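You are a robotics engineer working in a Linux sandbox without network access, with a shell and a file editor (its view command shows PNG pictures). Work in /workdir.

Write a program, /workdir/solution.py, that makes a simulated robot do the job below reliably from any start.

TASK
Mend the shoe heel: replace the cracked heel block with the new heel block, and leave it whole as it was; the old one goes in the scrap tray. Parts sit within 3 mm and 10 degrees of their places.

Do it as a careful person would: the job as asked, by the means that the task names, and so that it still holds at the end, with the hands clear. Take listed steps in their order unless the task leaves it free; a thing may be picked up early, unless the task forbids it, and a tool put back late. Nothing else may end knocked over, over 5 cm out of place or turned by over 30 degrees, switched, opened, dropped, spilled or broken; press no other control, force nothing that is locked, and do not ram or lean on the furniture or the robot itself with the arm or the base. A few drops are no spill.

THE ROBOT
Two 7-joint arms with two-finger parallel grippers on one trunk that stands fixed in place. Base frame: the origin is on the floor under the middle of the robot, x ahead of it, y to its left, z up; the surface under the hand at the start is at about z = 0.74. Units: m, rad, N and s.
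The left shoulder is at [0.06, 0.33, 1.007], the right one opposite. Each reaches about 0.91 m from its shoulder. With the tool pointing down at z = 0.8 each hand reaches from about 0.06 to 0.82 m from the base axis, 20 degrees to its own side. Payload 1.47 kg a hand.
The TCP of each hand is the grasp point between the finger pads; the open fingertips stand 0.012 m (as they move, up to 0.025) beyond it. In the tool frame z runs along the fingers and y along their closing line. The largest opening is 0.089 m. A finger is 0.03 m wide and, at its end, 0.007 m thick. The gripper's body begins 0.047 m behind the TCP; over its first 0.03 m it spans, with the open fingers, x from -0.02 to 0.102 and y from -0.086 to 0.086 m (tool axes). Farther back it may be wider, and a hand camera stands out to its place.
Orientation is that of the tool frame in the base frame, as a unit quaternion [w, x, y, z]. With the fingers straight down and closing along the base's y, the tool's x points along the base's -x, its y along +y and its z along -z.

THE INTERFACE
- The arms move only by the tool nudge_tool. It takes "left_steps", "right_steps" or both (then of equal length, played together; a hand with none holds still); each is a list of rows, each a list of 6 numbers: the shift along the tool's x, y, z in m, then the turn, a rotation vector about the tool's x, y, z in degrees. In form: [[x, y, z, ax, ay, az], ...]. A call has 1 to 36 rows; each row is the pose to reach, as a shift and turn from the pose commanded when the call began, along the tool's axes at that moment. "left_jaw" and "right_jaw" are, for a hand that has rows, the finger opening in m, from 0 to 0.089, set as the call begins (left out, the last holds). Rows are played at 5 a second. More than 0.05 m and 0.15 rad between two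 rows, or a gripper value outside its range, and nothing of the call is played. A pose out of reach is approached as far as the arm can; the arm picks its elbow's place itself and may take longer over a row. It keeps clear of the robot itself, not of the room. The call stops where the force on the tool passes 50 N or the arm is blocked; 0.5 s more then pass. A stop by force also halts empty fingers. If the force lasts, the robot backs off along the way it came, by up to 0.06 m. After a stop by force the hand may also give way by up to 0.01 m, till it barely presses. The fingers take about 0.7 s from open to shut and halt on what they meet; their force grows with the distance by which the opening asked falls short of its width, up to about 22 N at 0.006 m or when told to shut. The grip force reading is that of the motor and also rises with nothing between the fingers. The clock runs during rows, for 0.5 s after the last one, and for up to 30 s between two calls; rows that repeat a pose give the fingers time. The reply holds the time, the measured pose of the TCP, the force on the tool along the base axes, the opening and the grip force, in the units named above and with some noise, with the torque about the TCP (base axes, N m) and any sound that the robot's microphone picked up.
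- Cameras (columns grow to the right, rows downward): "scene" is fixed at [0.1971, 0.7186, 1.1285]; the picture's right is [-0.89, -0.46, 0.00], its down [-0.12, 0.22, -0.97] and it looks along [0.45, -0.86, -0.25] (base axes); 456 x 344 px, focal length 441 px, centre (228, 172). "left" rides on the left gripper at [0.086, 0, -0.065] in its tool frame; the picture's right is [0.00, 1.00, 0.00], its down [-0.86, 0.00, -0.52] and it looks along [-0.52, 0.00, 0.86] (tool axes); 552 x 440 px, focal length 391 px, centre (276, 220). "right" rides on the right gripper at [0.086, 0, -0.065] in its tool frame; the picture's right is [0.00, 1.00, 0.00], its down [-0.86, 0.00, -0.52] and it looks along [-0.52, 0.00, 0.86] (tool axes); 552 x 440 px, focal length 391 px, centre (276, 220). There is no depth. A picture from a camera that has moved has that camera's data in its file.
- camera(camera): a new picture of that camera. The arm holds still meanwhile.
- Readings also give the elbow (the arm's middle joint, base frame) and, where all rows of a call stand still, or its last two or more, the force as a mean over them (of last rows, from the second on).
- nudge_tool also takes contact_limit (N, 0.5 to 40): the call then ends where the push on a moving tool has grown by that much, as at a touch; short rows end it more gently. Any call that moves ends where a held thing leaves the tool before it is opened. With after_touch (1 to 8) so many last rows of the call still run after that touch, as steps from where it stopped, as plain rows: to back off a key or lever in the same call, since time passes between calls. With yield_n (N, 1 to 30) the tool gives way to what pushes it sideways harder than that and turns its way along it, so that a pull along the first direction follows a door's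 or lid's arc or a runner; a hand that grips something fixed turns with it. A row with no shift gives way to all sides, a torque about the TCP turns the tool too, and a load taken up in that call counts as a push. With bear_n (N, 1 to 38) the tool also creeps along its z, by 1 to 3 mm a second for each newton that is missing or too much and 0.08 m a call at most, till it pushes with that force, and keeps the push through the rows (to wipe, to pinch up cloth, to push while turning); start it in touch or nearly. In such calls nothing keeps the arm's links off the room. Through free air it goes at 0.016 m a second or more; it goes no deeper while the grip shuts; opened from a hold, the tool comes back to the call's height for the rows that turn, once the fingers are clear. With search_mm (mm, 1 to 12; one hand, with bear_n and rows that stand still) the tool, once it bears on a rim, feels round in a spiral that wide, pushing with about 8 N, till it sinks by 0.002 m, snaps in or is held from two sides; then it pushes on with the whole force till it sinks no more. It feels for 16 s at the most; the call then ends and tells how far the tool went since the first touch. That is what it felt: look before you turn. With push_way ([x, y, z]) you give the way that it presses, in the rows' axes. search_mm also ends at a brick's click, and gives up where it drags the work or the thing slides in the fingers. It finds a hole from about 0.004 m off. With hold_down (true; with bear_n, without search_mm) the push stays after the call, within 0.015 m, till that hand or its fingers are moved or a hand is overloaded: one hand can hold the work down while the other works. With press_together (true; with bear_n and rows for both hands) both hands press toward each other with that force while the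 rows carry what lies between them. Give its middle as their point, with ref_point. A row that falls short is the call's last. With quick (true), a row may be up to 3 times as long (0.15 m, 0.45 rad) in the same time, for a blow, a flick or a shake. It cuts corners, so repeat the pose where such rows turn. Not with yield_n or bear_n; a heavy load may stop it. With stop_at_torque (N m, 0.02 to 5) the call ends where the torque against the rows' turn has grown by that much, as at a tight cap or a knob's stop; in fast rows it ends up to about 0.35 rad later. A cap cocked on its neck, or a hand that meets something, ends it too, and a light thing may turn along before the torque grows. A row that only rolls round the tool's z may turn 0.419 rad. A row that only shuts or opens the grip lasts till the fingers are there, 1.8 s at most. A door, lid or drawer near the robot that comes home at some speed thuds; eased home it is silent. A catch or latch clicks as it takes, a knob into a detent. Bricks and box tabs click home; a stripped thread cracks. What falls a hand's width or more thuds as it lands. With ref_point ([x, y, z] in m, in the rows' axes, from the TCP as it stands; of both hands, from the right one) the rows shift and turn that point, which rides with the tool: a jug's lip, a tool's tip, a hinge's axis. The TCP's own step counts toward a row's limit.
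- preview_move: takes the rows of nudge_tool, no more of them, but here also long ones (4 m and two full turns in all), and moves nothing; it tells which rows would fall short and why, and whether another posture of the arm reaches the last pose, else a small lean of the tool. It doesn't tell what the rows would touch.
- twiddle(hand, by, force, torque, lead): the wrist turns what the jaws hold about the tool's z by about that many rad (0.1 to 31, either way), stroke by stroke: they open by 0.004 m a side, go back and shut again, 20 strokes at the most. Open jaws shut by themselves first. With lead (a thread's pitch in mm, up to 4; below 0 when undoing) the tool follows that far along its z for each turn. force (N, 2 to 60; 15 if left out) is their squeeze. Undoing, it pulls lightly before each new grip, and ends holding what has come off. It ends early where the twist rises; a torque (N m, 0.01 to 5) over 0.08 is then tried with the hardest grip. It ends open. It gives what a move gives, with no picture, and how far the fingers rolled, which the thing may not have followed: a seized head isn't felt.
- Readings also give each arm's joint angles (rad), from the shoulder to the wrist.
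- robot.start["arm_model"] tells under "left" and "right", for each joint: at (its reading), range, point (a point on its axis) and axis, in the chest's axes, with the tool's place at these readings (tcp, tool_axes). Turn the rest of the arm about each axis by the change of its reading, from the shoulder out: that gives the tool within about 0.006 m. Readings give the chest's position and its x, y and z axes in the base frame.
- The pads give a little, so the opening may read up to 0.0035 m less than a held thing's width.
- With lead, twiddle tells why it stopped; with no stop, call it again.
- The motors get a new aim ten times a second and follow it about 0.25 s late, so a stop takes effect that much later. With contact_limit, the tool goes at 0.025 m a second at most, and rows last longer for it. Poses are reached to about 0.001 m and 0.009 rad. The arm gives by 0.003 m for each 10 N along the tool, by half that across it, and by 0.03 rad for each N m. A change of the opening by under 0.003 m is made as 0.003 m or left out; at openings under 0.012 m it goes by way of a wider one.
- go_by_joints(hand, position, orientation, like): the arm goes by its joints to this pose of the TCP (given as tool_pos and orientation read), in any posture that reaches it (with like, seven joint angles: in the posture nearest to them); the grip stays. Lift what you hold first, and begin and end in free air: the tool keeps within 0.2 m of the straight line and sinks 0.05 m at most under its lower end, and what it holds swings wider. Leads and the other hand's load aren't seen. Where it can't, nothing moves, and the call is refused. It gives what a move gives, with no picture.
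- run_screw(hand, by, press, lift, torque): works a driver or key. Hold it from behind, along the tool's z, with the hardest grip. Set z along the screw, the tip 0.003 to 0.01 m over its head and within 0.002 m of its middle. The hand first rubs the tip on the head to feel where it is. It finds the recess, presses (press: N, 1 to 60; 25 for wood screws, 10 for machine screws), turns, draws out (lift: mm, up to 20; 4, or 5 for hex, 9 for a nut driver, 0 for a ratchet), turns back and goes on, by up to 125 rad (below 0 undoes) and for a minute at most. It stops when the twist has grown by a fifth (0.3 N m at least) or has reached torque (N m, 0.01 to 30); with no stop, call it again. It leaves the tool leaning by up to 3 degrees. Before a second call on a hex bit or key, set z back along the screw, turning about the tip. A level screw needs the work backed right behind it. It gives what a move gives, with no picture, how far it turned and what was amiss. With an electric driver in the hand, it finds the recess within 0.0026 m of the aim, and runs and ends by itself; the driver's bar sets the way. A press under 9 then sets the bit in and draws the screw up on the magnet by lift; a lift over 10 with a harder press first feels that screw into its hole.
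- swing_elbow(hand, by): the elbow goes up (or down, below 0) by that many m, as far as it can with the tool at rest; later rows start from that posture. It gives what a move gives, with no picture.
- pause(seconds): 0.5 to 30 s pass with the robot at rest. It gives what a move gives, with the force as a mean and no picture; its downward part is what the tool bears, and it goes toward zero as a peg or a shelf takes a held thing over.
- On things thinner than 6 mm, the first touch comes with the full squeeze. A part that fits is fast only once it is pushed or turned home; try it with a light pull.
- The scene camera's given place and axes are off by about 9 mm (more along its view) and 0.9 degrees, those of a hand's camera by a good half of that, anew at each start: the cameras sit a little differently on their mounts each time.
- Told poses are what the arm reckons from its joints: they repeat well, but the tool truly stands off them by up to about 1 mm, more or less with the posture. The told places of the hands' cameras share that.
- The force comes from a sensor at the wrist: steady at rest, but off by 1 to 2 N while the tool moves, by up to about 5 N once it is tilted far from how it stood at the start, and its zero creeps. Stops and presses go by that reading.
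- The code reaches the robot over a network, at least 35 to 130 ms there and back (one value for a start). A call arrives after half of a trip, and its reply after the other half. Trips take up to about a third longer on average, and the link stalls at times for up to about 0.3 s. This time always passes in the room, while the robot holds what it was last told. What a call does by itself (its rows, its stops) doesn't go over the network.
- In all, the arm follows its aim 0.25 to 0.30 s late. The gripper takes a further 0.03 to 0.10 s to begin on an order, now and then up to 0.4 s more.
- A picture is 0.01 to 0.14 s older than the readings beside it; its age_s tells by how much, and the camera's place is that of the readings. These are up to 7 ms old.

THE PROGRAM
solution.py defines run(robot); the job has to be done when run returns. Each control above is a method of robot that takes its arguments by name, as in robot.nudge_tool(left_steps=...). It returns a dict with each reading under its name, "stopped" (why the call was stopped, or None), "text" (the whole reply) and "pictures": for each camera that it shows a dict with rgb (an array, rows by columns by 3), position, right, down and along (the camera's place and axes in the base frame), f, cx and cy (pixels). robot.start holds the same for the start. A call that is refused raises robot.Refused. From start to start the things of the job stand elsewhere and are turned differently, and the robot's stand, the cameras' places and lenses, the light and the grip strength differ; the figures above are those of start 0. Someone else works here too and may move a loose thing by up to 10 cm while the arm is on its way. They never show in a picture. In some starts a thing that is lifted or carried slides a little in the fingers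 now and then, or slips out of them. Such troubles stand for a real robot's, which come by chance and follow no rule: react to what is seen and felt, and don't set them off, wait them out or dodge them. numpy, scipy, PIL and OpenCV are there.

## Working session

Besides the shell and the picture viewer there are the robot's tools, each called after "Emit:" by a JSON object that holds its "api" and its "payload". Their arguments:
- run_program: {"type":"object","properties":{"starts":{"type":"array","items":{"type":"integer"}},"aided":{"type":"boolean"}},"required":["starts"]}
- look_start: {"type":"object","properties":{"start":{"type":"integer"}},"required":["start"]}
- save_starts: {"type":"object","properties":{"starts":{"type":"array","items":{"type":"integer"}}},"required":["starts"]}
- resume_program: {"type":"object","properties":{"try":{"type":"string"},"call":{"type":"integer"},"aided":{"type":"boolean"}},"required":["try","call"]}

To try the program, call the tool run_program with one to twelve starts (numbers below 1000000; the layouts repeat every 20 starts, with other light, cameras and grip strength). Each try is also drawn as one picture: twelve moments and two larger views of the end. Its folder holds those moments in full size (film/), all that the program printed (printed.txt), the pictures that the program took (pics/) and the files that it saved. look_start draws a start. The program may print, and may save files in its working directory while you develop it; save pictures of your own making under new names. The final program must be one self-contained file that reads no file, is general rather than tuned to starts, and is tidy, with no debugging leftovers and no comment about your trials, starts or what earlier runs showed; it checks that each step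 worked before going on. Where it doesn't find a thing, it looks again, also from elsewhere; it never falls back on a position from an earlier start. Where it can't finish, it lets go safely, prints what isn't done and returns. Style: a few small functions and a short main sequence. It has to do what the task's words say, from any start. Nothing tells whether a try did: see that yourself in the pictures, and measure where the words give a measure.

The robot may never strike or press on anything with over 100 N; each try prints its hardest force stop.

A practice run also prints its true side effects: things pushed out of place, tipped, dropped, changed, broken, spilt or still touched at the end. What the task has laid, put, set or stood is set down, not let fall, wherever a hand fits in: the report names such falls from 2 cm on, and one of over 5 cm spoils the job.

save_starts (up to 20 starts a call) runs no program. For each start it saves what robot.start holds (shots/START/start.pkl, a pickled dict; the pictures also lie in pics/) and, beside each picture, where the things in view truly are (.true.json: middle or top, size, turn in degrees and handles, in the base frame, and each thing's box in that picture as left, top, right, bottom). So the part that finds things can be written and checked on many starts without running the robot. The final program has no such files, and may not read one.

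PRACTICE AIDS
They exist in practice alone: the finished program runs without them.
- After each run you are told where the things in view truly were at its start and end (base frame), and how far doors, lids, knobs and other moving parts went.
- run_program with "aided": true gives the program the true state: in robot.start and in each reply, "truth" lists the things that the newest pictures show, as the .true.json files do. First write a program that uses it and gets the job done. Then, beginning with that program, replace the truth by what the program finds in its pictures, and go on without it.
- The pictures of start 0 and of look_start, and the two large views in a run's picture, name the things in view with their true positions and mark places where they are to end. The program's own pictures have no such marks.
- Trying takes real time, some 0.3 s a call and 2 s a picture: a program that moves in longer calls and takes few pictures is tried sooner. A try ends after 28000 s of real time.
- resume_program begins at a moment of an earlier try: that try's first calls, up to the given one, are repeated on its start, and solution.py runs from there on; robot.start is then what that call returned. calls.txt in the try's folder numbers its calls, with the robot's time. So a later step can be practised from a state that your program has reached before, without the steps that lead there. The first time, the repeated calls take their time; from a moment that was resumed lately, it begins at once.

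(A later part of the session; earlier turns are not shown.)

View /workdir/pics/m.png

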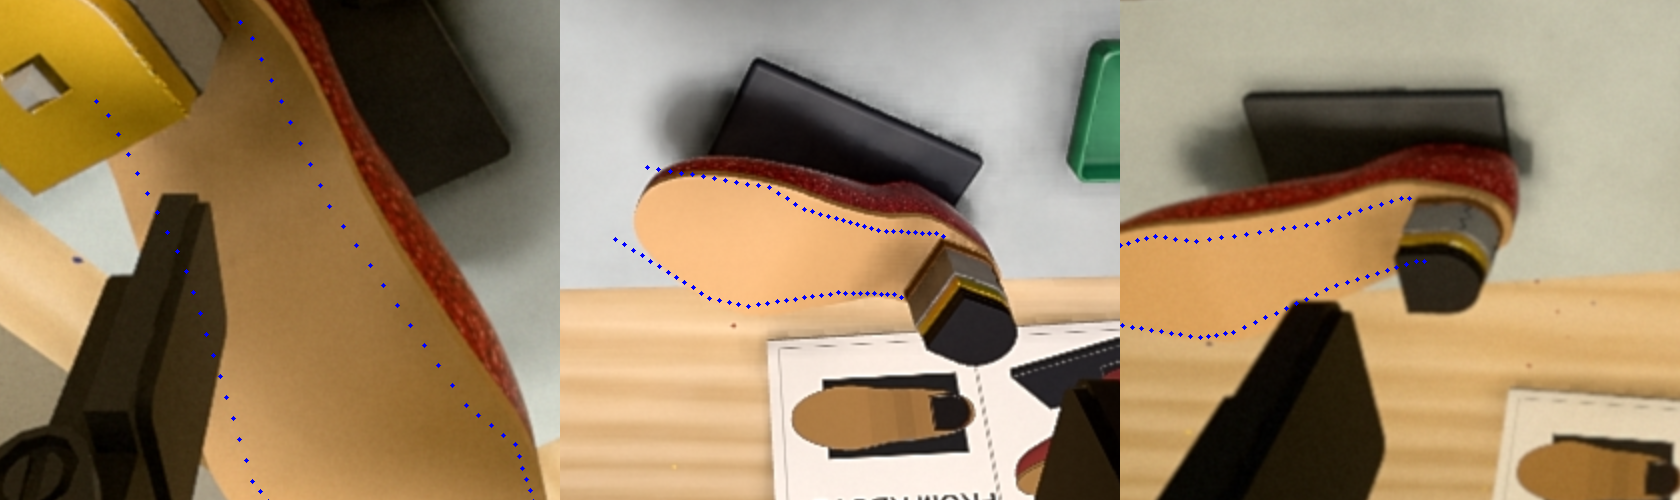

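```bash
cd /workdir && cmp solution.py dev/final_v3.py && echo same && wc -l solution.py && sed -n 1,420p solution.py
```

```text
same
1102 solution.py
"""Mend the shoe heel: take off the tip, the band and the cracked block, then stack the new block, the band and the tip.

Things are found by fitting their outlines to the pictures of the hand cameras. Poses are 4x4 matrices in the base frame.
"""
from collections import namedtuple
from contextlib import suppress
from itertools import chain

import cv2
import numpy as np
from numpy.linalg import inv, norm
from scipy.ndimage import maximum_filter1d
from scipy.spatial.transform import Rotation

UP = np.array([0, 0, 1.0])
TABLE, BOARD, BOARD_SIZE = 0.740, 0.752, np.array([0.24, 0.62])
TRAY_SIZE, TRAY_FLOOR = np.array([0.11, 0.09, 0.025]), 0.004
HOLE, TAPER, POST_X, POST_TOP, SOLE = 0.009, 0.0007, 0.0009, 0.8905, 0.893
WIDE, OPEN, PLAY, REACH = 0.089, 0.060, 0.008, 0.73
CARRY_HEIGHT, CLEAR_HEIGHT, FOLD_HEIGHT = 0.82, 0.95, 1.02
FAINT, LIKELY, SURE, CRAMPED = 0.2, 0.32, 0.5, -0.9
SLIGHT, STEEP = 0.35, 0.7
GRIP_LIKING = (0, -0.05, -0.5, -0.5)

# Boxes to keep clear of, as middle and size: the leaning leaflet from the board, the rest from the floor under the heel.
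LEAFLET, LEAFLET_LEAN = ((0.30, 0.15, 0.834), (0.2, 0.54, 0.3)), (0, 0.42, 0)
SHOE = [((0.07, 0, 0.752), (0.174, 0.098, 0.024)), ((0.01, 0, 0.80), (0.08, 0.06, 0.09)),
        ((0.125, 0, 0.824), (0.146, 0.084, 0.144))]
HEEL = (0, 0, 0.87), (0.05, 0.05, 0.052)

# seat: height of the part's middle on the heel; grip: height of the fingertips over its underside.
Part = namedtuple("Part", "name colour size seat grip")
LIFT = Part("heel lift", "brown", (0.0474, 0.0456, 0.008), 0.8470, None)
OLD = Part("cracked heel block", "grey", (0.0466, 0.0442, 0.025), 0.8635, 0.012)
NEW = Part("new heel block", "red", (0.0466, 0.0442, 0.025), 0.8635, 0.008)
BAND = Part("heel band", "gold", (0.0445, 0.0423, 0.009), 0.8805, 0.0017)
TIP = Part("rubber heel tip", "black", (0.0428, 0.0409, 0.011), 0.8905, 0.002)

# Ranges of brightness (as a share of the picture's bright parts), of red / green and of green / blue. Red glares pink.
COLOURS = {"black": [((0.01, 0.3), (0.85, 1.6), (0.8, 2.2))],
           "grey": [((0.22, 0.8), (0.9, 1.25), (0.9, 1.55)), ((0.16, 0.4), (0.9, 1.32), (0.9, 2.1))],
           "brown": [((0.12, 0.65), (1.3, 2.3), (1.3, 60))],
           "gold": [((0.2, 3.0), (1.0, 1.55), (1.18, 60))],
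           "red": [((0.08, 1.2), (2.2, 60), (0.5, 3.0)), ((0.4, 3.0), (1.3, 2.2), (0.8, 1.1))],
           "green": [((0.1, 1.1), (0.1, 0.8), (1.0, 3.0))],
           "pale": [((0.5, 3.0), (0.85, 1.07), (0.85, 1.17))],
           "wood": [((0.65, 3.0), (1.08, 1.4), (1.18, 1.7))]}

# How far a fit may shift along x, y, z and turn about them.
UNTURNED = (0.01, 0.01, 0.0005, 0.002, 0.002, 0.004)
RESTING = (0.01, 0.01, 0.0005, 0.002, 0.002, 0.3)
LEANING = (0.01, 0.01, 0.001, 0.02, 0.02, 0.3)
FREE = (0.01, 0.01, 0.006, 0.15, 0.15, 0.3)
SLIDING = (0.005, 0.001, 0.001, 0.01, 0.02, 0.01)

# Where a hand looks over the bench from, and its heading in degrees.
OVERVIEWS = [("right", (0.33, -0.20, 1.15), 160), ("left", (0.33, 0.20, 1.15), -160), ("left", (0.35, 0, 1.15), 180),
             ("left", (0.55, 0.15, 1.10), -90), ("left", (0.52, 0.15, 1.10), 90),
             ("right", (0.55, -0.15, 1.10), 90), ("right", (0.52, -0.15, 1.10), -90)]


class Mishap(Exception):
    """A step went wrong in a way that another attempt may mend."""


class Stuck(Exception):
    """The job can't go on."""


# ---------------------------------------------------------------- poses

def pose(xyz=(0, 0, 0), turn=(0, 0, 0)):
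    """A pose, or a stack of them, from a place and a rotation vector."""
    xyz, turn = np.broadcast_arrays(np.asarray(xyz, float), np.asarray(turn, float))
    T = np.zeros(xyz.shape[:-1] + (4, 4))
    T[..., :3, :3] = Rotation.from_rotvec(turn.reshape(-1, 3).copy()).as_matrix().reshape(xyz.shape + (3,))
    T[..., :3, 3], T[..., 3, 3] = xyz, 1
    return T


def level(xyz, yaw):
    return pose(xyz, np.multiply.outer(yaw, UP))


def flipped(T):
    return T @ pose(turn=(np.pi, 0, 0))


def downward(xyz, yaw):
    return flipped(level(xyz, yaw))


def raised(T, dz):
    return pose(UP * dz) @ T


def offset(A, B):
    """Shift and rotation vector that lead from A to B, in A's axes."""
    D = inv(A) @ B
    return np.r_[D[:3, 3], Rotation.from_matrix(D[:3, :3]).as_rotvec()]


def turned(T, vectors):
    return vectors @ np.swapaxes(T[..., :3, :3], -1, -2)


def placed(T, points):
    return turned(T, points) + T[..., None, :3, 3]


def heading(T):
    return np.arctan2(T[..., 1, 0], T[..., 0, 0])


def apart(A, B):
    """How far the rim of a small thing moves between two poses."""
    return norm(placed(A, 0.025 * np.eye(3)) - placed(B, 0.025 * np.eye(3)), axis=-1).max(-1)


def wrap(angle):
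    return (angle + np.pi) % (2 * np.pi) - np.pi


def unit(v):
    return v / (norm(v, axis=-1, keepdims=True) + 1e-12)


def ramp(value, low, high):
    return np.clip((value - low) / (high - low), 0, 1)


def grid(*axes):
    return np.stack(np.meshgrid(*axes, indexing="ij"), -1).reshape(-1, len(axes))


def span(half, step):
    return step * np.arange(-round(half / step), round(half / step) + 1)


def circle(count):
    return np.linspace(0, 2 * np.pi, count, endpoint=False)


# ---------------------------------------------------------------- shapes

# An edge sample is four vectors: point, direction, and the normals of the two faces that meet there.
# face: points that show the colour; stances: the poses in which the thing can rest on a plane; lean: how far off them.
Shape = namedtuple("Shape", "name edges face colour stances size lean", defaults=[None, 0])


def segment(start, end, face, other, count):
    points = np.linspace(start, end, 2 * count + 1)[1::2]
    return np.stack(np.broadcast_arrays(points, unit(np.subtract(end, start)), face, other), 1)


def rectangle(length, width, z, face, count):
    ends = np.array([(1, 1, 0), (-1, 1, 0), (-1, -1, 0), (1, -1, 0)]) * (length / 2, width / 2, 0) + UP * z
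    sides = zip(np.roll(ends, 1, 0), ends)
    return np.concatenate([segment(a, b, face, unit(np.cross(b - a, UP)), count) for a, b in sides])


def rim(part, z, face):
    """The D-shaped outline of a part at height z; x points to its flat front."""
    front, side = part.size[0] / 2, part.size[1] / 2
    knee, corner = side - front, side - TAPER
    angle = np.linspace(0, np.pi, 41)[1::2]
    out = np.c_[-np.sin(angle), np.cos(angle), 0 * angle]
    arc = np.stack(np.broadcast_arrays(out * side + (knee, 0, z), np.cross(out, UP), out, face), 1)
    flanks = [segment((knee, s * side, z), (front, s * corner, z), (0, s, 0), face, 7) for s in (1, -1)]
    return np.concatenate([arc, segment((front, -corner, z), (front, corner, z), (1, 0, 0), face, 12), *flanks])


def post_square(size, z, face, count=4):
    """The outline of the post, or of the hole for it, which shows only along with its face."""
    edges = rectangle(size, size, z, face, count)
    edges[:, 0, 0] += POST_X
    edges[:, 3] = face
    return edges


def patch(half_length, half_width, z):
    return np.delete(grid((-1, 0, 1), (-1, 0, 1), [1]), 4, 0) * (half_length, half_width, z)


def stances(part):
    """How a part can rest on a plane: flat, on a flank, or on its front."""
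    front, side, top = np.divide(part.size, 2)
    on_front = pose(UP * front, (np.pi / 2, 0, 0)) @ pose(turn=-np.pi / 2 * UP)
    return [pose(UP * top), pose(UP * side, (np.pi / 2, 0, 0)), on_front]


def part_shape(part, fallen=False):
    """A loose part about its middle; it lies flat unless it has fallen. The tip shows no hole."""
    front, side, top = np.divide(part.size, 2)
    edges = [rim(part, top, UP), rim(part, 0.0005 - top, -UP)]
    for s in (1, -1):
        corner = np.array([front, s * (side - TAPER), 0])
        edges.append(segment(corner - UP * top, corner + UP * top, (1, 0, 0), (0, s, 0), int(top / 0.003)))
        edges += [post_square(HOLE, s * top, s * UP)] * (part is not TIP)
    rests, lean = (stances(part), STEEP) if fallen else (stances(part)[:1], SLIGHT)
    return Shape(part.name, np.concatenate(edges), patch(0.012, 0.012, top), part.colour, rests, part.size, lean)


def heel_shape(stack):
    """The parts on the post, in a frame on the floor under the heel."""
    top, z = stack[-1], stack[-1].seat + stack[-1].size[2] / 2
    edges = [rim(top, z, UP)] + [rim(part, part.seat - part.size[2] / 2, -UP) for part in stack[-2:]]
    if top is not TIP:
        edges += [post_square(0.004, POST_TOP, UP), post_square(0.0083, POST_TOP - 0.0028, UP, 8)]
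    return Shape("heel", np.concatenate(edges), patch(0.012, 0.012, z), top.colour, [pose(-UP * BOARD)])


TRAY = Shape("scrap tray", np.concatenate([rectangle(*TRAY_SIZE[:2], s * TRAY_SIZE[2] / 2, s * UP, 14) for s in (1, -1)]),
             patch(0.035, 0.025, 0), "green", [pose(UP * TRAY_SIZE[2] / 2)], TRAY_SIZE)


def finger_reach(opening):
    """How far the fingertips stand beyond the TCP at this opening."""
    return np.sqrt(0.055 ** 2 - (opening / 2 - 0.00894) ** 2) - 0.03004


def hand_points(opening):
    """Points on the wedge-shaped fingers, the gripper's body and the camera, in the tool frame."""
    outline = np.array([(0, 0), (7, 0), (10.5, 5), (14, 10), (17, 15), (20, 21), (30, 40), (42, 58), (42, 90)]) / 1000
    fingers = [(x, s * (opening / 2 + out), finger_reach(opening) - back)
               for x in (-0.016, 0, 0.016) for s in (1, -1) for out, back in outline]
    body = grid((-0.05, 0.05), (-0.045, 0, 0.045), [-0.07])
    return np.r_[fingers, body, grid((0.07, 0.102), (-0.02, 0.02), [-0.047])]


def finger_edges():
    """The outline of the wide open fingers as their own camera sees it, in the tool frame."""
    lines = np.array([[(10, 44.6, 22.05), (-10, 44.6, 21.85)], [(-13.7, 44.6, 18), (-13.8, 44.6, 0)],
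                      [(16.7, 46.4, 20.83), (16.7, 49.9, 20.83)], [(16.7, 51.36, 19), (16.7, 51.37, 10)],
                      [(8.7, 58.33, 2), (8.7, 58.4, -14)]]) / 1000 - UP * 0.012
    return np.concatenate([segment(*line * (1, s, 1), -UP, -UP, 8) for line in lines for s in (1, -1)])


def flanks(part, hold):
    """Where a part at this pose in the tool frame begins and ends along the fingers' closing line."""
    across = placed(hold, part_shape(part).edges[:, 0])[..., 1]
    return across.min(-1), across.max(-1)


def grips(part, T=np.eye(4)):
    """Tool poses in the frame of a part at T: twice across its flanks and twice along it, or else across its faces."""
    stance = max(stances(part), key=lambda stance: stance[2, :3] @ T[2, :3])
    _, width, height = abs(stance[:3, :3]) @ part.size
    z = max(part.grip, height - 0.017) + finger_reach(width)
    yaws = (0, 180, 90, -90) if stance[2, 2] > 0.5 else (0, 180, 0, 180)
    return inv(stance) @ downward([(0.002, 0, z)] * 2 + [(0, 0, z)] * 2, np.radians(yaws))


# ---------------------------------------------------------------- pictures

class Shot:
    """A picture, the pose of its camera, and the pixels that the hand leaves clear."""

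    def __init__(self, picture, camera):
        self.camera, self.f = camera, picture["f"]
        self.centre = np.array([picture["cx"], picture["cy"]]) - 0.5
        rgb = picture["rgb"].astype(np.float32) / 255
        self.lab = cv2.cvtColor(cv2.GaussianBlur(rgb, (0, 0), 0.6), cv2.COLOR_RGB2Lab)
        r, g, b = cv2.split(cv2.GaussianBlur(rgb, (0, 0), 1.5) + 0.02)
        self.tone = np.log(np.dstack([(r + g + b) / np.percentile(r + g + b, 80), r / g, g / b])).astype(np.float32)
        self.clear = np.ones(rgb.shape[:2], np.uint8)

    def project(self, points):
        local = (points - self.camera[:3, 3]) @ self.camera[:3, :3]
        return self.centre + self.f * local[..., :2] / np.maximum(local[..., 2:], 1e-3)

    def hide(self, points):
        cv2.fillConvexPoly(self.clear, cv2.convexHull(self.project(points).round().astype(np.int32)), 0)

    def edges(self, edges, T):
        """Pixels, image normals, pixels per metre and visibility of edge samples at pose(s) T."""
        points = placed(T, edges[:, 0])
        pixels = self.project(points)
        along = unit(self.project(points + 1e-4 * turned(T, edges[:, 1])) - pixels)
        sight = self.camera[:3, 3] - points
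        distance = norm(sight, axis=-1)
        facing = np.maximum(*[(turned(T, edges[:, k]) * sight).sum(-1) for k in (2, 3)]) / distance
        seen = (facing > 0.05) & (sample(self.clear, pixels) > 0)
        return pixels, along[..., ::-1] * (-1, 1), self.f / distance, seen

    def nearest_edges(self, pixels, normals, reach):
        """Offset along each normal to the best colour edge within reach, and that edge's strength."""
        steps = span(reach + 1, 0.5)
        line = pixels[:, None] + steps[:, None] * normals[:, None]
        sideways = np.reshape([-1.5, 0, 1.5], (3, 1, 1, 1)) * normals[:, None, ::-1] * (-1, 1)
        colours, clear = sample(self.lab, line + sideways).mean(0), sample(self.clear, line)
        slope, steps = norm(colours[:, 4:] - colours[:, :-4], axis=-1) * clear[:, 4:] * clear[:, :-4], steps[2:-2]
        best = (slope * np.exp(-0.5 * (steps / reach) ** 2)).argmax(1)
        peak = slope[np.arange(len(best)), best]
        weights = np.maximum(slope - 0.6 * peak[:, None], 0) * (abs(steps - steps[best, None]) <= 1.5)
        return weights @ steps / (weights.sum(1) + 1e-9), peak

    def likeness(self, colour, points):
        """How much the picture shows the colour at these points, from 0 to 1, and which of them it shows at all."""
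        pixels = self.project(points)
        tone, (low, high) = sample(self.tone, pixels)[..., None, :], np.moveaxis(np.log(COLOURS[colour]), -1, 0)
        within = ramp(np.minimum(tone - low, high - tone) / (0.3, 0.08, 0.1), -1, 0)
        return within.min(-1).max(-1), sample(self.clear, pixels)


def sample(image, pixels):
    """The image at any array of pixels; zero outside of it."""
    flat = pixels.reshape(-1, 2).astype(np.float32)
    rows = np.resize(flat, (len(flat) // 1024 + 1, 1024, 2))
    values = cv2.remap(image, rows, None, cv2.INTER_LINEAR).reshape((-1,) + image.shape[2:])
    return values[:len(flat)].reshape(pixels.shape[:-1] + image.shape[2:])


def tint(shots, colour, points):
    """The share of each group of points that shows the colour."""
    like, seen = np.concatenate([shot.likeness(colour, points) for shot in shots], -1)
    return (like * seen).sum(-1) / np.maximum(seen.sum(-1), 0.6 * points.shape[-2])


def coloured(shots, shape, T):
    """1 if a thing at T shows its own colour, 0 if it doesn't."""
    return ramp(tint(shots, shape.colour, placed(T, shape.face)), 0.1, 0.6)


def contrast(shots, edges, poses, slack):
    """For each pose, how much the colour changes across its outline, give or take slack metres."""
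    total, count = 0, 8
    for shot in shots:
        pixels, normals, scale, seen = shot.edges(edges[::2], poses)
        across = normals * (slack * scale)[..., None]
        change = norm(sample(shot.lab, pixels + across) - sample(shot.lab, pixels - across), axis=-1)
        total, count = total + (seen * change / (change + 15)).sum(-1), count + seen.sum(-1)
    return total / count


def fit(shots, edges, T, spread, reaches):
    """Pull a pose onto the pictures' edges. Returns it with the share of its visible outline that lies on one."""
    axes = np.kron(np.eye(2), T[:3, :3]) / np.reshape(spread, (6, 1))
    start, stiffness, nudges = T, axes.T @ axes, pose(*np.hsplit(1e-5 * np.eye(6), 2))
    for reach in reaches:
        found = []
        for shot in shots:
            pixels, normals, _, seen = shot.edges(edges, T)
            if seen.sum() >= 12:
                moved = shot.project(placed(T @ nudges, edges[seen, 0])) - pixels[seen]
                found.append(((moved * normals[seen]).sum(-1).T / 1e-5,
                              *shot.nearest_edges(pixels[seen], normals[seen], reach)))
        if not found:
            return T, 0.0
        J, miss, strength = map(np.concatenate, zip(*found))
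        step = np.zeros(6)
        for scale in (1, 0.4, 0.25):
            w = ramp(strength, 1, 14) / (1 + ((miss - J @ step) / (scale * reach)) ** 2) ** 2 / (0.4 * reach) ** 2
            step = np.linalg.solve(J.T * w @ J + stiffness, J.T * w @ miss - stiffness @ offset(start, T))
        T = T @ pose(step[:3], step[3:])
    return T, (ramp(strength, 3, 9) * ramp(abs(miss), 1.8, 0.8)).sum() / (len(miss) + 4)


def best_fit(shots, edges, poses, spread, slack, tries):
    """Rank rough poses, fit the most promising ones, and return the best with its share."""
    chunks = np.array_split(poses, len(poses) // 2000 + 1)
    scores, fits = np.concatenate([contrast(shots, edges, chunk, slack) for chunk in chunks]), []
    while len(fits) < tries and scores.max() >= 0:
        T = poses[scores.argmax()]
        distance = norm(placed(T, edges[:, 0]).mean(0) - shots[-1].camera[:3, 3])
        fits.append(fit(shots, edges, T, spread, np.geomspace(max(3, 1.5 * slack * shots[-1].f / distance), 2.5, 7)))
        scores[apart(poses, T) < 3 * slack] = -1
    return max(fits, key=lambda found: found[1])


def search(shots, shape, planes, spread, slack, turns=24):
    """The best match for a shape that rests on one of these planes, any way round, and its quality from 0 to 1."""
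    spins, found = level((0, 0, 0), circle(turns)), [(None, 0.0)]
    for stance, trust in zip(shape.stances, (1, 0.8, 0.8)):
        likely = planes[tint(shots, shape.colour, placed(planes @ stance, shape.face)) > 0.4]
        if len(likely):
            rough = [contrast(shots, shape.edges[::2], likely @ spin @ stance, 1.5 * slack) for spin in spins[::3]]
            poses = likely[np.argsort(-np.max(rough, 0))[:150], None] @ spins @ stance
            T, share = best_fit(shots, shape.edges, poses.reshape(-1, 4, 4), spread, slack, 6)
            found.append((T, trust * share * coloured(shots, shape, T)))
    return max(found, key=lambda match: match[1])


def search_propped(shots, shape, place):
    """The best match for a thing that leans or lies on something, and so is nearer than the first picture suggests."""
    points, nearer = place + grid(span(0.012, 0.004), span(0.012, 0.004), [0]), unit(shots[0].camera[:3, 3] - place)
    points = np.concatenate([points + nearer * distance for distance in span(0.02, 0.007) + 0.012])
    found = [search(shots, shape, pose(points, lean) @ inv(shape.stances[0]), FREE, 0.002)
             for lean in grid(span(shape.lean, SLIGHT), span(shape.lean, SLIGHT), [0])]
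    T, quality = max(found, key=lambda match: match[1])
    # It may have been moved between the pictures, so the last one alone has to bear the match out.
    return T, quality and min(quality, 1.4 * fit(shots[-1:], shape.edges, T, SLIDING, [2.5])[1])


def better(match, other, margin):
    """The first of two matches, unless the other one beats it by a margin."""
    return other if other[1] > match[1] + margin else match


def find_board(shots):
    """The pale board on the wood, in a frame on the floor under its middle, and the quality of the match."""
    inside, outline, outside = [rectangle(*BOARD_SIZE + margin, BOARD, UP, 16) for margin in (-0.03, 0, 0.03)]
    x, y, yaw = grid(0.56 + span(0.24, 0.012), span(0.36, 0.015), span(0.4, 0.05)).T
    poses = level(np.c_[x, y, 0 * x], yaw)
    scores = tint(shots, "pale", placed(poses, inside[::2, 0])) * tint(shots, "wood", placed(poses, outside[::2, 0]))
    return best_fit(shots, outline, poses[np.argsort(-scores)[:20]], RESTING, 0.01, 2)


def camera_mount(pictures, mount):
    """Correct a hand camera's pose in the tool frame from where the open fingers show in its pictures."""
    shots = [Shot(picture, np.eye(4)) for picture in pictures]
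    shifts = pose(grid(span(0.018, 0.002), span(0.018, 0.002), span(0.032, 0.004)))
    tool, share = best_fit(shots, finger_edges(), shifts @ inv(mount), [0.01] * 6, 0.0012, 6)
    return inv(tool) if share > 0.7 else mount


# ---------------------------------------------------------------- one arm

class Hand:
    """An arm with its gripper and camera. hold is the pose of the held part in the tool frame."""
```

```bash
cd /workdir && sed -n 420,800p solution.py
```

```text
    """An arm with its gripper and camera. hold is the pose of the held part in the tool frame."""

    def __init__(self, robot, side):
        start, picture = robot.start, robot.start["pictures"][side]
        self.robot, self.side, self.sign = robot, side, 1 if side == "left" else -1
        self.shoulder = start["chest position"] + np.dot(start["arm_model"][side]["point"][0], start["chest axes"])
        self.home = downward((0.30, 0.42 * self.sign, 1.13), -1.2 * self.sign)
        self.part, self.hold, self.snaps, self.knocks = None, None, 0, 0
        self.read(start)
        axes = Rotation.from_matrix(np.c_[picture["right"], picture["down"], picture["along"]])
        self.mount = inv(self.tool) @ pose(picture["position"], axes.as_rotvec())
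        self.aim, self.finger_pictures = self.tool, [picture]

    def read(self, reply):
        quaternion = np.roll(reply[self.side + "_orientation"], -1)
        self.tool = pose(reply[self.side + "_tool_pos"], Rotation.from_quat(quaternion).as_rotvec())
        self.opening, self.stopped = reply[self.side + "_gripper_width"], reply["stopped"]
        self.wrist = self.sign * reply[self.side + "_joint angles"][6]
        self.snaps += "snap" in reply["text"]

    def bearing(self, T):
        return np.arctan2(T[..., 1, 3] - self.shoulder[1], T[..., 0, 3] - self.shoulder[0])

    def comfort(self, tools):
        """0 for poses well within the reach of the arm and the turn of the wrist, falling steeply near their ends."""
        reach = norm(tools[..., :2, 3] - 0.2 * tools[..., :2, 2] - self.shoulder[:2], axis=-1)
        twist = np.degrees(abs(wrap(heading(tools) - self.bearing(tools))))
        return -(np.maximum(reach - 0.65, 0) / 0.045) ** 2 - (np.maximum(twist - 110, 0) / 45) ** 2

    def held_corners(self):
        return placed(self.hold, grid(*[(-0.5, 0.5)] * 3) * self.part.size)

    def overhang(self):
        """How far the fingertips stand out under the held part."""
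        return -self.part.size[2] / 2 - placed(inv(self.hold), hand_points(self.opening))[:, 2].min()

    def outline(self):
        return np.r_[hand_points(self.opening), self.held_corners()] if self.part else hand_points(OPEN)

    def play(self, path, jaw=None, **options):
        """Send poses to the arm as rows, and notice if the held part is gone."""
        if jaw is not None:
            options[self.side + "_jaw"] = float(jaw)
        for batch in np.split(np.array(path), range(36, len(path), 36)):
            rows = np.array([offset(self.aim, T) for T in batch])
            options[self.side + "_steps"] = np.c_[rows[:, :3], np.degrees(rows[:, 3:])].tolist()
            self.read(self.robot.nudge_tool(**options))
            self.aim = batch[-1]
            if self.stopped or apart(self.aim, self.tool) > 0.01:
                break
        # The robot takes the pose reached as the commanded one: wholly when it is far off, else in part.
        shift, turn = np.split(offset(self.aim, self.tool), 2)
        self.aim = self.aim @ pose(shift * (1 if self.stopped or norm(shift) > 0.003 else 0.6),
                                   turn * (1 if norm(turn) > 0.025 else 0.25))
        lost = "left the tool" in str(self.stopped)
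        if self.part and (lost or self.opening < self.width(self.part, self.hold) - 0.006):
            part, self.part = self.part, None
            raise Mishap(f"the {part.name} slipped out of the fingers")

    def move(self, *goals, step=0.04, rest=2, **options):
        """Go through the goals in straight lines and come to rest."""
        path = [self.aim]
        for goal in goals:
            change = offset(path[-1], goal)
            count = int(max(norm(change[:3]) / step, norm(change[3:]) / 0.14)) + 1
            path += list(path[-1] @ pose(*np.hsplit(np.linspace(0, change, count + 1)[1:], 2)))
        self.play(path[1:] + path[-1:] * rest, **options)

    def way(self, goal):
        """Upright poses along the straight line to a goal, turning the way round that the wrist allows."""
        wrist = self.wrist + wrap(self.bearing(self.aim) - self.bearing(goal))
        turn = wrap(wrist + heading(goal) - heading(self.aim)) - wrist
        count = int(max(norm(goal[:2, 3] - self.aim[:2, 3]) / 0.032, abs(turn) / 0.135)) + 2
        return downward(np.linspace(self.aim[:3, 3], goal[:3, 3], count), heading(self.aim) + np.linspace(0, turn, count))

    def travel(self, *goals, jaw=None):
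        self.move(*goals, jaw=jaw)
        if not self.stopped and apart(self.tool, goals[-1]) > 0.003:
            self.move(raised(goals[-1], max(0, self.tool[2, 3] - goals[-1][2, 3])), goals[-1])
        self.knocks += bool(self.stopped)
        if self.stopped and self.knocks > 1:
            raise Stuck(f"something is in the way of the {self.side} arm")
        if self.stopped or self.part and apart(self.tool, goals[-1]) > 0.02:
            raise Mishap(f"the {self.side} arm didn't get where it was sent")

    def fold(self, goal):
        """Go by the joints to a pose near the body; on a straight way there the elbow would swing far out."""
        bearing, quaternion = self.bearing(goal), np.roll(Rotation.from_matrix(goal[:3, :3]).as_quat(), 1)
        like = np.array([-self.sign * bearing, -0.6, 0, 2.1, 0, 1.7, self.sign * wrap(heading(goal) - bearing)])
        with suppress(self.robot.Refused):
            self.read(self.robot.go_by_joints(hand=self.side, position=goal[:3, 3].tolist(),
                                              orientation=quaternion.tolist(), like=like.tolist()))
            self.aim = self.tool
        return apart(self.tool, goal) < 0.01

    def feel(self, goal, beyond=0.0, step=0.005, limit=4):
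        """Go gently to the goal, or a little below it, or till a touch. Returns the height left over."""
        self.move(raised(goal, -beyond), step=step, rest=1, contact_limit=limit)
        return self.tool[2, 3] - goal[2, 3]

    def back_off(self, distance, step=0.02):
        self.move(self.aim @ pose(-UP * distance), step=step)

    @staticmethod
    def width(part, hold):
        return part.size[abs(hold[1, :3]).argmax()]

    def grasp(self, part, T):
        """Shut the fingers on a part that is seen at T; they centre it and square it up between them."""
        self.move(jaw=0, rest=5)
        hold = inv(self.tool) @ T
        if not -0.003 < self.opening - self.width(part, hold) < 0.0025:
            raise Mishap(f"the fingers didn't close on the {part.name} as they should")
        across = hold[:3, :3] @ np.round(hold[1, :3])
        self.part = part
        self.hold = pose(hold[:3, 3] * (1, 0, 1), np.cross(across, (0, 1, 0))) @ pose(-hold[:3, 3]) @ hold

    def let_go(self):
        self.part = None
        self.move(jaw=min(self.opening + 0.007, WIDE), rest=4)
        self.back_off(0.05)

    def look(self):
        """Take a picture, measure in it how the held part sits, and mask the part and the fingers."""
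        picture = self.robot.camera(camera=self.side)["pictures"][self.side]
        if self.opening > WIDE - 0.001 and len(self.finger_pictures) < 4:
            self.finger_pictures.append(picture)
            self.mount = camera_mount(self.finger_pictures, self.mount)
        shot = Shot(picture, self.mount)
        for s in (1, -1):
            across = s * (self.opening / 2 + np.array([-0.0005, 0.016]))
            shot.hide(grid((-0.016, 0.018), across, (-0.04, finger_reach(self.opening) - 0.001)))
        if self.part:
            self.measure_hold(shot)
            shot.hide(self.held_corners())
        shot.camera = self.tool @ self.mount
        return shot

    def measure_hold(self, shot):
        """Notice and follow it when the part has slid, sunk or swung between the pads."""
        edges, hold = part_shape(self.part).edges, self.hold
        T, share = fit([shot], edges, hold, SLIDING, (5, 4, 3, 2.5, 2.5, 2.5))
        for sink, swing, margin in [(0, 0, 0.05), (0.008, 0, 0.05), (0.008, 0.4, 0.15)]:
            if not swing or share < 0.55:
                slides = grid(span(0.012, 0.002), [0], span(sink, 0.002), [0], span(swing, 0.1), [0])
                poses = pose(hold[:3, 3] + slides[:, :3], slides[:, 3:]) @ pose(-hold[:3, 3]) @ hold
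                spread = np.add(SLIDING, (0, 0, sink / 4, 0, swing / 5, 0))
                T, share = better((T, share), best_fit([shot], edges, poses, spread, 0.0012, 3), margin)
        if share > 0.45 and apart(T, hold) > 0.0015:
            self.hold, _ = fit([shot], edges, T, np.multiply(SLIDING, 1.5), (3, 2.5, 2.5))


# ---------------------------------------------------------------- what stands where

class Bench:
    """at: each thing's last seen pose; stack: the parts on the heel's post; latest: the last find and its picture."""

    def __init__(self, board, shots):
        self.board, self.at, self.stack, self.latest = board, {}, [LIFT, OLD, BAND, TIP], (None, None)
        self.ground = placed(board, grid(span(0.27, 0.006) - 0.06, span(0.6, 0.006), [0]))
        spots = placed(board, grid(span(0.18, 0.015) - 0.12, span(0.46, 0.02), [0]))
        spots[:, 2] = self.surface(spots)
        self.spots = spots[self.bare(shots, spots)]

    def past_edge(self, points):
        """How far points lie outside the board's nearest edge, and the outward direction there."""
        local = placed(inv(self.board), points)[..., :2]
        past = abs(local) - BOARD_SIZE / 2
        return past.max(-1), (np.sign(local) * np.eye(2)[past.argmax(-1)]) @ self.board[:3, :2].T

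    def surface(self, points):
        return np.where(self.past_edge(points)[0] < 0, BOARD, TABLE)

    def over_tray(self, points, margin=0.0):
        return (abs(placed(inv(self.at[TRAY.name]), points))[..., :2] < TRAY_SIZE[:2] / 2 + margin).all(-1)

    def in_tray(self, T):
        return self.over_tray(T[None, :3, 3], -0.012).all()

    def bare(self, shots, spots, radius=0.042):
        """Which spots one of the pictures shows as all board or all wood."""
        disc = grid(span(radius, radius / 5), span(radius, radius / 5), [0])
        discs = spots[:, None] + disc[norm(disc, axis=1) < 1.01 * radius]
        pale, wood = [np.max([tint([shot], colour, discs) for shot in shots], 0) for colour in ("pale", "wood")]
        return (abs(self.past_edge(spots)[0]) > radius) & (np.where(spots[:, 2] > TABLE, pale, wood) > 0.96)

    def planes(self, shape, points):
        """Planes on which a thing can rest over these points: board, table, across the edge, the tray, the sole."""
        floor = points * (1, 1, 0)
        if shape.size is None:
            return pose(floor + UP * BOARD)
        radius, (past, outward) = shape.size[0] / 2, self.past_edge(floor)
        tilt = np.arctan((BOARD - TABLE) / (radius + np.maximum(past, 0)))[:, None]
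        across = pose(floor + UP * (TABLE + radius * np.sin(tilt)), np.cross(UP, outward) * tilt)
        planes = [pose(floor + UP * BOARD)[past < 0.006], pose(floor + UP * TABLE)[past > radius - 0.008],
                  across[(past > -0.004) & (past < radius + 0.012)]]
        if TRAY.name in self.at and shape is not TRAY:
            planes.append(pose(floor + UP * self.tray_floor()[2, 3])[self.over_tray(floor)])
        if shape.lean == STEEP:
            over_sole = norm(placed(inv(self.at["heel"]), floor) - (0.16, 0, 0), axis=1) < 0.04
            planes.append(pose(floor + UP * SOLE)[over_sole])
        return np.concatenate(planes)

    def tray_floor(self):
        return self.at[TRAY.name] @ pose(UP * (TRAY_FLOOR - TRAY_SIZE[2] / 2))

    def loose(self, but):
        """Pose and size of each part that lies about, but for one."""
        return [(self.at[part.name], part.size) for part in (OLD, NEW, BAND, TIP) if part.name in self.at.keys() - {but}]

    def room(self, points, but=None):
        """The least gap between each group of points and the things on the bench, but for one."""
        boxes = [(self.board @ pose(LEAFLET[0], LEAFLET_LEAN), LEAFLET[1])] + self.loose(but)
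        if "heel" in self.at:
            boxes += [(self.at["heel"] @ pose(middle), size) for middle, size in SHOE + [HEEL] * (but != "heel")]
        gaps = [(abs(placed(inv(T), points)) - np.divide(size, 2)).max(-1) for T, size in boxes]
        if TRAY.name in self.at.keys() - {but}:
            past = abs(placed(inv(self.at[TRAY.name]), points)) - TRAY_SIZE / 2
            outside, within = past[..., :2].max(-1), self.over_tray(points.mean(-2, keepdims=True))
            gaps.append(np.maximum(np.where(within, -outside - 0.003, outside), past[..., 2]))
        return np.min(gaps, (0, -1))

    def ease(self, hand, tools, but=None, opening=OPEN):
        """How well a hand can work at these poses: 0 at best, below -1 when it is doubtful."""
        return hand.comfort(tools) + np.minimum(self.room(placed(tools, hand_points(opening)), but) / 0.02 - 1, 0)

    def headroom(self, hand, tools):
        """How much each pose has to be raised for the hand and what it holds to keep well clear of everything."""
        rises = np.arange(0, 0.14, 0.01)
        poses = pose(np.outer(rises, UP)) @ tools[..., None, :, :]
        close = (self.room(placed(poses, hand.outline())) < 0.015) & (poses[..., 2, 3] < CLEAR_HEIGHT)
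        return np.where(close, rises + 0.01, 0).max(-1)

    def low_way(self, hand, way):
        """Lower and bend a way, so that a held part stays close over the table and goes round the things on it."""
        line = way[-1, :3, 3] - way[0, :3, 3]
        bows = np.outer(span(0.3, 0.075), np.sin(np.linspace(0, np.pi, len(way))))
        ways = pose(bows[..., None] * np.cross(UP, line)) @ way
        ways[..., 2, 3] = max(CARRY_HEIGHT, way[:, 2, 3].min())
        ways[..., 2, 3] += maximum_filter1d(self.headroom(hand, ways), 3)
        places = ways[..., :3, 3]
        over_things = self.over_tray(places, 0.03) | (self.room(places[..., None, :] * (1, 1, 0) + UP * BOARD) < 0.025)
        risks = over_things + self.near_front(places) + 0.5 * abs(bows) - 0.5 * hand.comfort(ways)
        return ways[(places[..., 2] + 0.1 * risks).mean(1).argmin()]

    def near_front(self, points):
        """1 where the table's front edge may be, 0 over the board."""
        return ramp(placed(inv(self.board), points)[..., 0], -0.07, -0.15)

    def openness(self, spots, but=None):
        """How well spots serve to leave a part on: far from the other things and from the table's front edge."""
        return 4 * np.minimum(self.room(spots[:, None], but), 0.1) - 0.6 * self.near_front(spots)

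    def seats(self, part):
        """The poses in which a part may end up: the cracked block in the tray, the others on the post."""
        if part is not OLD:
            return self.at["heel"] @ pose([UP * part.seat])
        x, y, yaw = grid(span(0.012, 0.003), span(0.009, 0.003), circle(4)).T
        return self.tray_floor() @ level(np.c_[x, y, 0 * x + part.size[2] / 2], yaw)

    def match(self, shot, shape, near):
        """The pose of a thing that a close picture shows about where it is expected, and the quality of the match."""
        points = near[:3, 3] + grid(span(0.012, 0.003), span(0.012, 0.003), [0])
        planes = self.planes(shape, points) @ level((0, 0, 0), heading(near))
        # The bare lift hardly shows against the sole, so it keeps the heading that the whole heel gave.
        spread = UNTURNED if shape.colour == LIFT.colour else RESTING
        T, share = fit([shot], shape.edges, near, spread, np.geomspace(5, 2.5, 7))
        best = T, share * max(0.65, coloured([shot], shape, T))
        best = better(best, search([shot], shape, planes, spread, 0.002, turns=1), 0.01)
        T, quality = better(best, search([shot], shape, planes, RESTING, 0.002), 0.1)
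        if T[2, 2] < 0.995:
            T, _ = fit([shot], shape.edges, T, LEANING, (4, 3, 2.5, 2.5))
        if shape.size is None or quality > 0.6:
            return T, quality
        rough, shots = (near, [self.latest[1], shot]) if self.latest[0] is near else (T, [shot])
        return better((T, quality), search_propped(shots, shape, rough[:3, 3]), 0.15)

    def measure(self, shot, shape, near, enough=LIKELY):
        """Note and return the pose of a thing if the picture shows it; less proof is enough where it was expected."""
        T, quality = self.match(shot, shape, near)
        mistaken = shape is not TRAY and any(norm(T[:3, 3] - other[:3, 3]) < 0.008 for other, _ in self.loose(shape.name))
        # Any straight edge looks much like a part that is seen edge on.
        edge_on = abs(unit(shot.camera[:3, 3] - T[:3, 3]) @ T[:3, 2]) < 0.25
        if not mistaken and quality - 0.07 * edge_on > (enough if apart(T, near) < 0.003 else SURE):
            self.at[shape.name], self.latest = T, (T, shot)
            return T

    def topmost(self, shot, part):
        """Note and tell whether the picture shows this part as the topmost on the post."""
        heel, below = self.at["heel"], [other for other in self.stack if other is not part]
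        (_, without), (T, with_it) = [self.match(shot, heel_shape(stack), heel) for stack in (below, below + [part])]
        if with_it > max(without + 0.18, LIKELY) and norm(T[:3, 3] - heel[:3, 3]) < 0.005:
            self.stack = below + [part]
            self.at.pop(part.name, None)
        else:
            self.stack, self.at[part.name] = below, raised(heel, part.seat + 0.01)
        return part in self.stack


# ---------------------------------------------------------------- both arms at work

class Worker:
    """Both arms at the bench. One works while the other waits at its side."""

    def __init__(self, robot):
        self.hands = [Hand(robot, "left"), Hand(robot, "right")]
        self.hand, self.bench, self.dropped, self.misses = self.hands[0], None, set(), []

    def go(self, hand, tool, jaw=None):
        """Bring a hand to a pose, or as low over it as a brisk move may safely come."""
        for other in self.hands:
            if other is not hand and tool is not hand.home and apart(other.tool, other.home) > 0.03:
                self.go(other, other.home)
        self.hand = hand
        if not hand.part and tool[2, 3] > FOLD_HEIGHT and norm(tool[:2, 3] - hand.shoulder[:2]) < 0.45:
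            hand.travel(raised(hand.aim, max(0, FOLD_HEIGHT - hand.aim[2, 3])), jaw=jaw)
            if hand.fold(tool):
                return
        tool = raised(tool, self.bench.headroom(hand, tool)) if self.bench else tool
        way = hand.way(tool)
        if len(way) < 3 and norm(tool[:2, 3] - hand.aim[:2, 3]) < 0.015:
            way = []
        elif hand.part:
            way = self.bench.low_way(hand, way)
        else:
            way[:, 2, 3] = np.maximum(way[:, 2, 3], CLEAR_HEIGHT)
        hand.travel(*way, tool, jaw=None if hand.part else jaw)

    # ------------------------------------------------------------ looking

    def overviews(self, near=None):
        """Pictures of the bench from above: first over the place in question, if any, then from all sides."""
        views = [(hand, downward(xyz, np.radians(yaw))) for side, xyz, yaw in OVERVIEWS for hand in self.hands
                 if hand.side == side and (hand.part or not self.hand.part)]
        if near is not None:
            views.sort(key=lambda view: norm(view[1][:2, 3] - near[:2, 3]))
            out = near[:2, 3] - self.hand.shoulder[:2]
            above = self.hand.shoulder[:2] + unit(out) * min(norm(out), 0.6)
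            views.insert(0, (self.hand, downward((*above, 1.03), heading(self.hand.aim))))
        for hand, view in views:
            self.go(hand, view, WIDE)
            yield hand.look()

    def survey(self):
        """Find the board, the heel, the tray and the new block."""
        shots = []
        for shot in self.overviews():
            shots.append(shot)
            board, quality = find_board(shots) if len(shots) > 2 else (None, 0)
            if quality > 0.45:
                break
        else:
            raise Stuck("the work board isn't to be seen")
        self.bench = bench = Bench(board, shots)
        for shape in (heel_shape(bench.stack), TRAY, part_shape(NEW)):
            bench.at[shape.name] = next(self.sightings(shape, shots))

    def sightings(self, shape, shots):
        """Places where a thing may be, from these pictures and then from new ones; each is offered only once."""
        bench = self.bench
        planes = bench.planes(shape, bench.ground)
        places = planes[:, :3, 3]
        reach = np.min([norm(places[:, :2] - hand.shoulder[:2], axis=1) for hand in self.hands], 0)
        # A part may lie on the foot of the shoe's stand, but a black one doesn't show there.
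        free = bench.room(places[:, None] + UP * 0.02 * (shape.colour != "black"), shape.name) > -0.011
        astray = (shape.lean == STEEP) & (bench.past_edge(places)[0] > 0.03)
        planes = planes[(reach < REACH) & (free | astray)]
        for group in chain([shots], ([shot] for shot in self.overviews(bench.at.get(shape.name)))):
            T, quality = search(group, shape, planes, RESTING, 0.004)
            if quality > LIKELY:
                bench.latest = T, group[-1]
                yield T
                planes = planes[norm(planes[:, :2, 3] - T[:2, 3], axis=1) > 0.02]
        raise Stuck(f"the {shape.name} isn't to be seen")

    def close_in(self, shape, station):
        """Find a thing from close by. station(T) gives the hand and the pose from which to look at it."""
        shots = []
        for T in chain([self.bench.at[shape.name]], self.sightings(shape, shots)):
            for _ in range(3):
                self.bench.at[shape.name] = T
```

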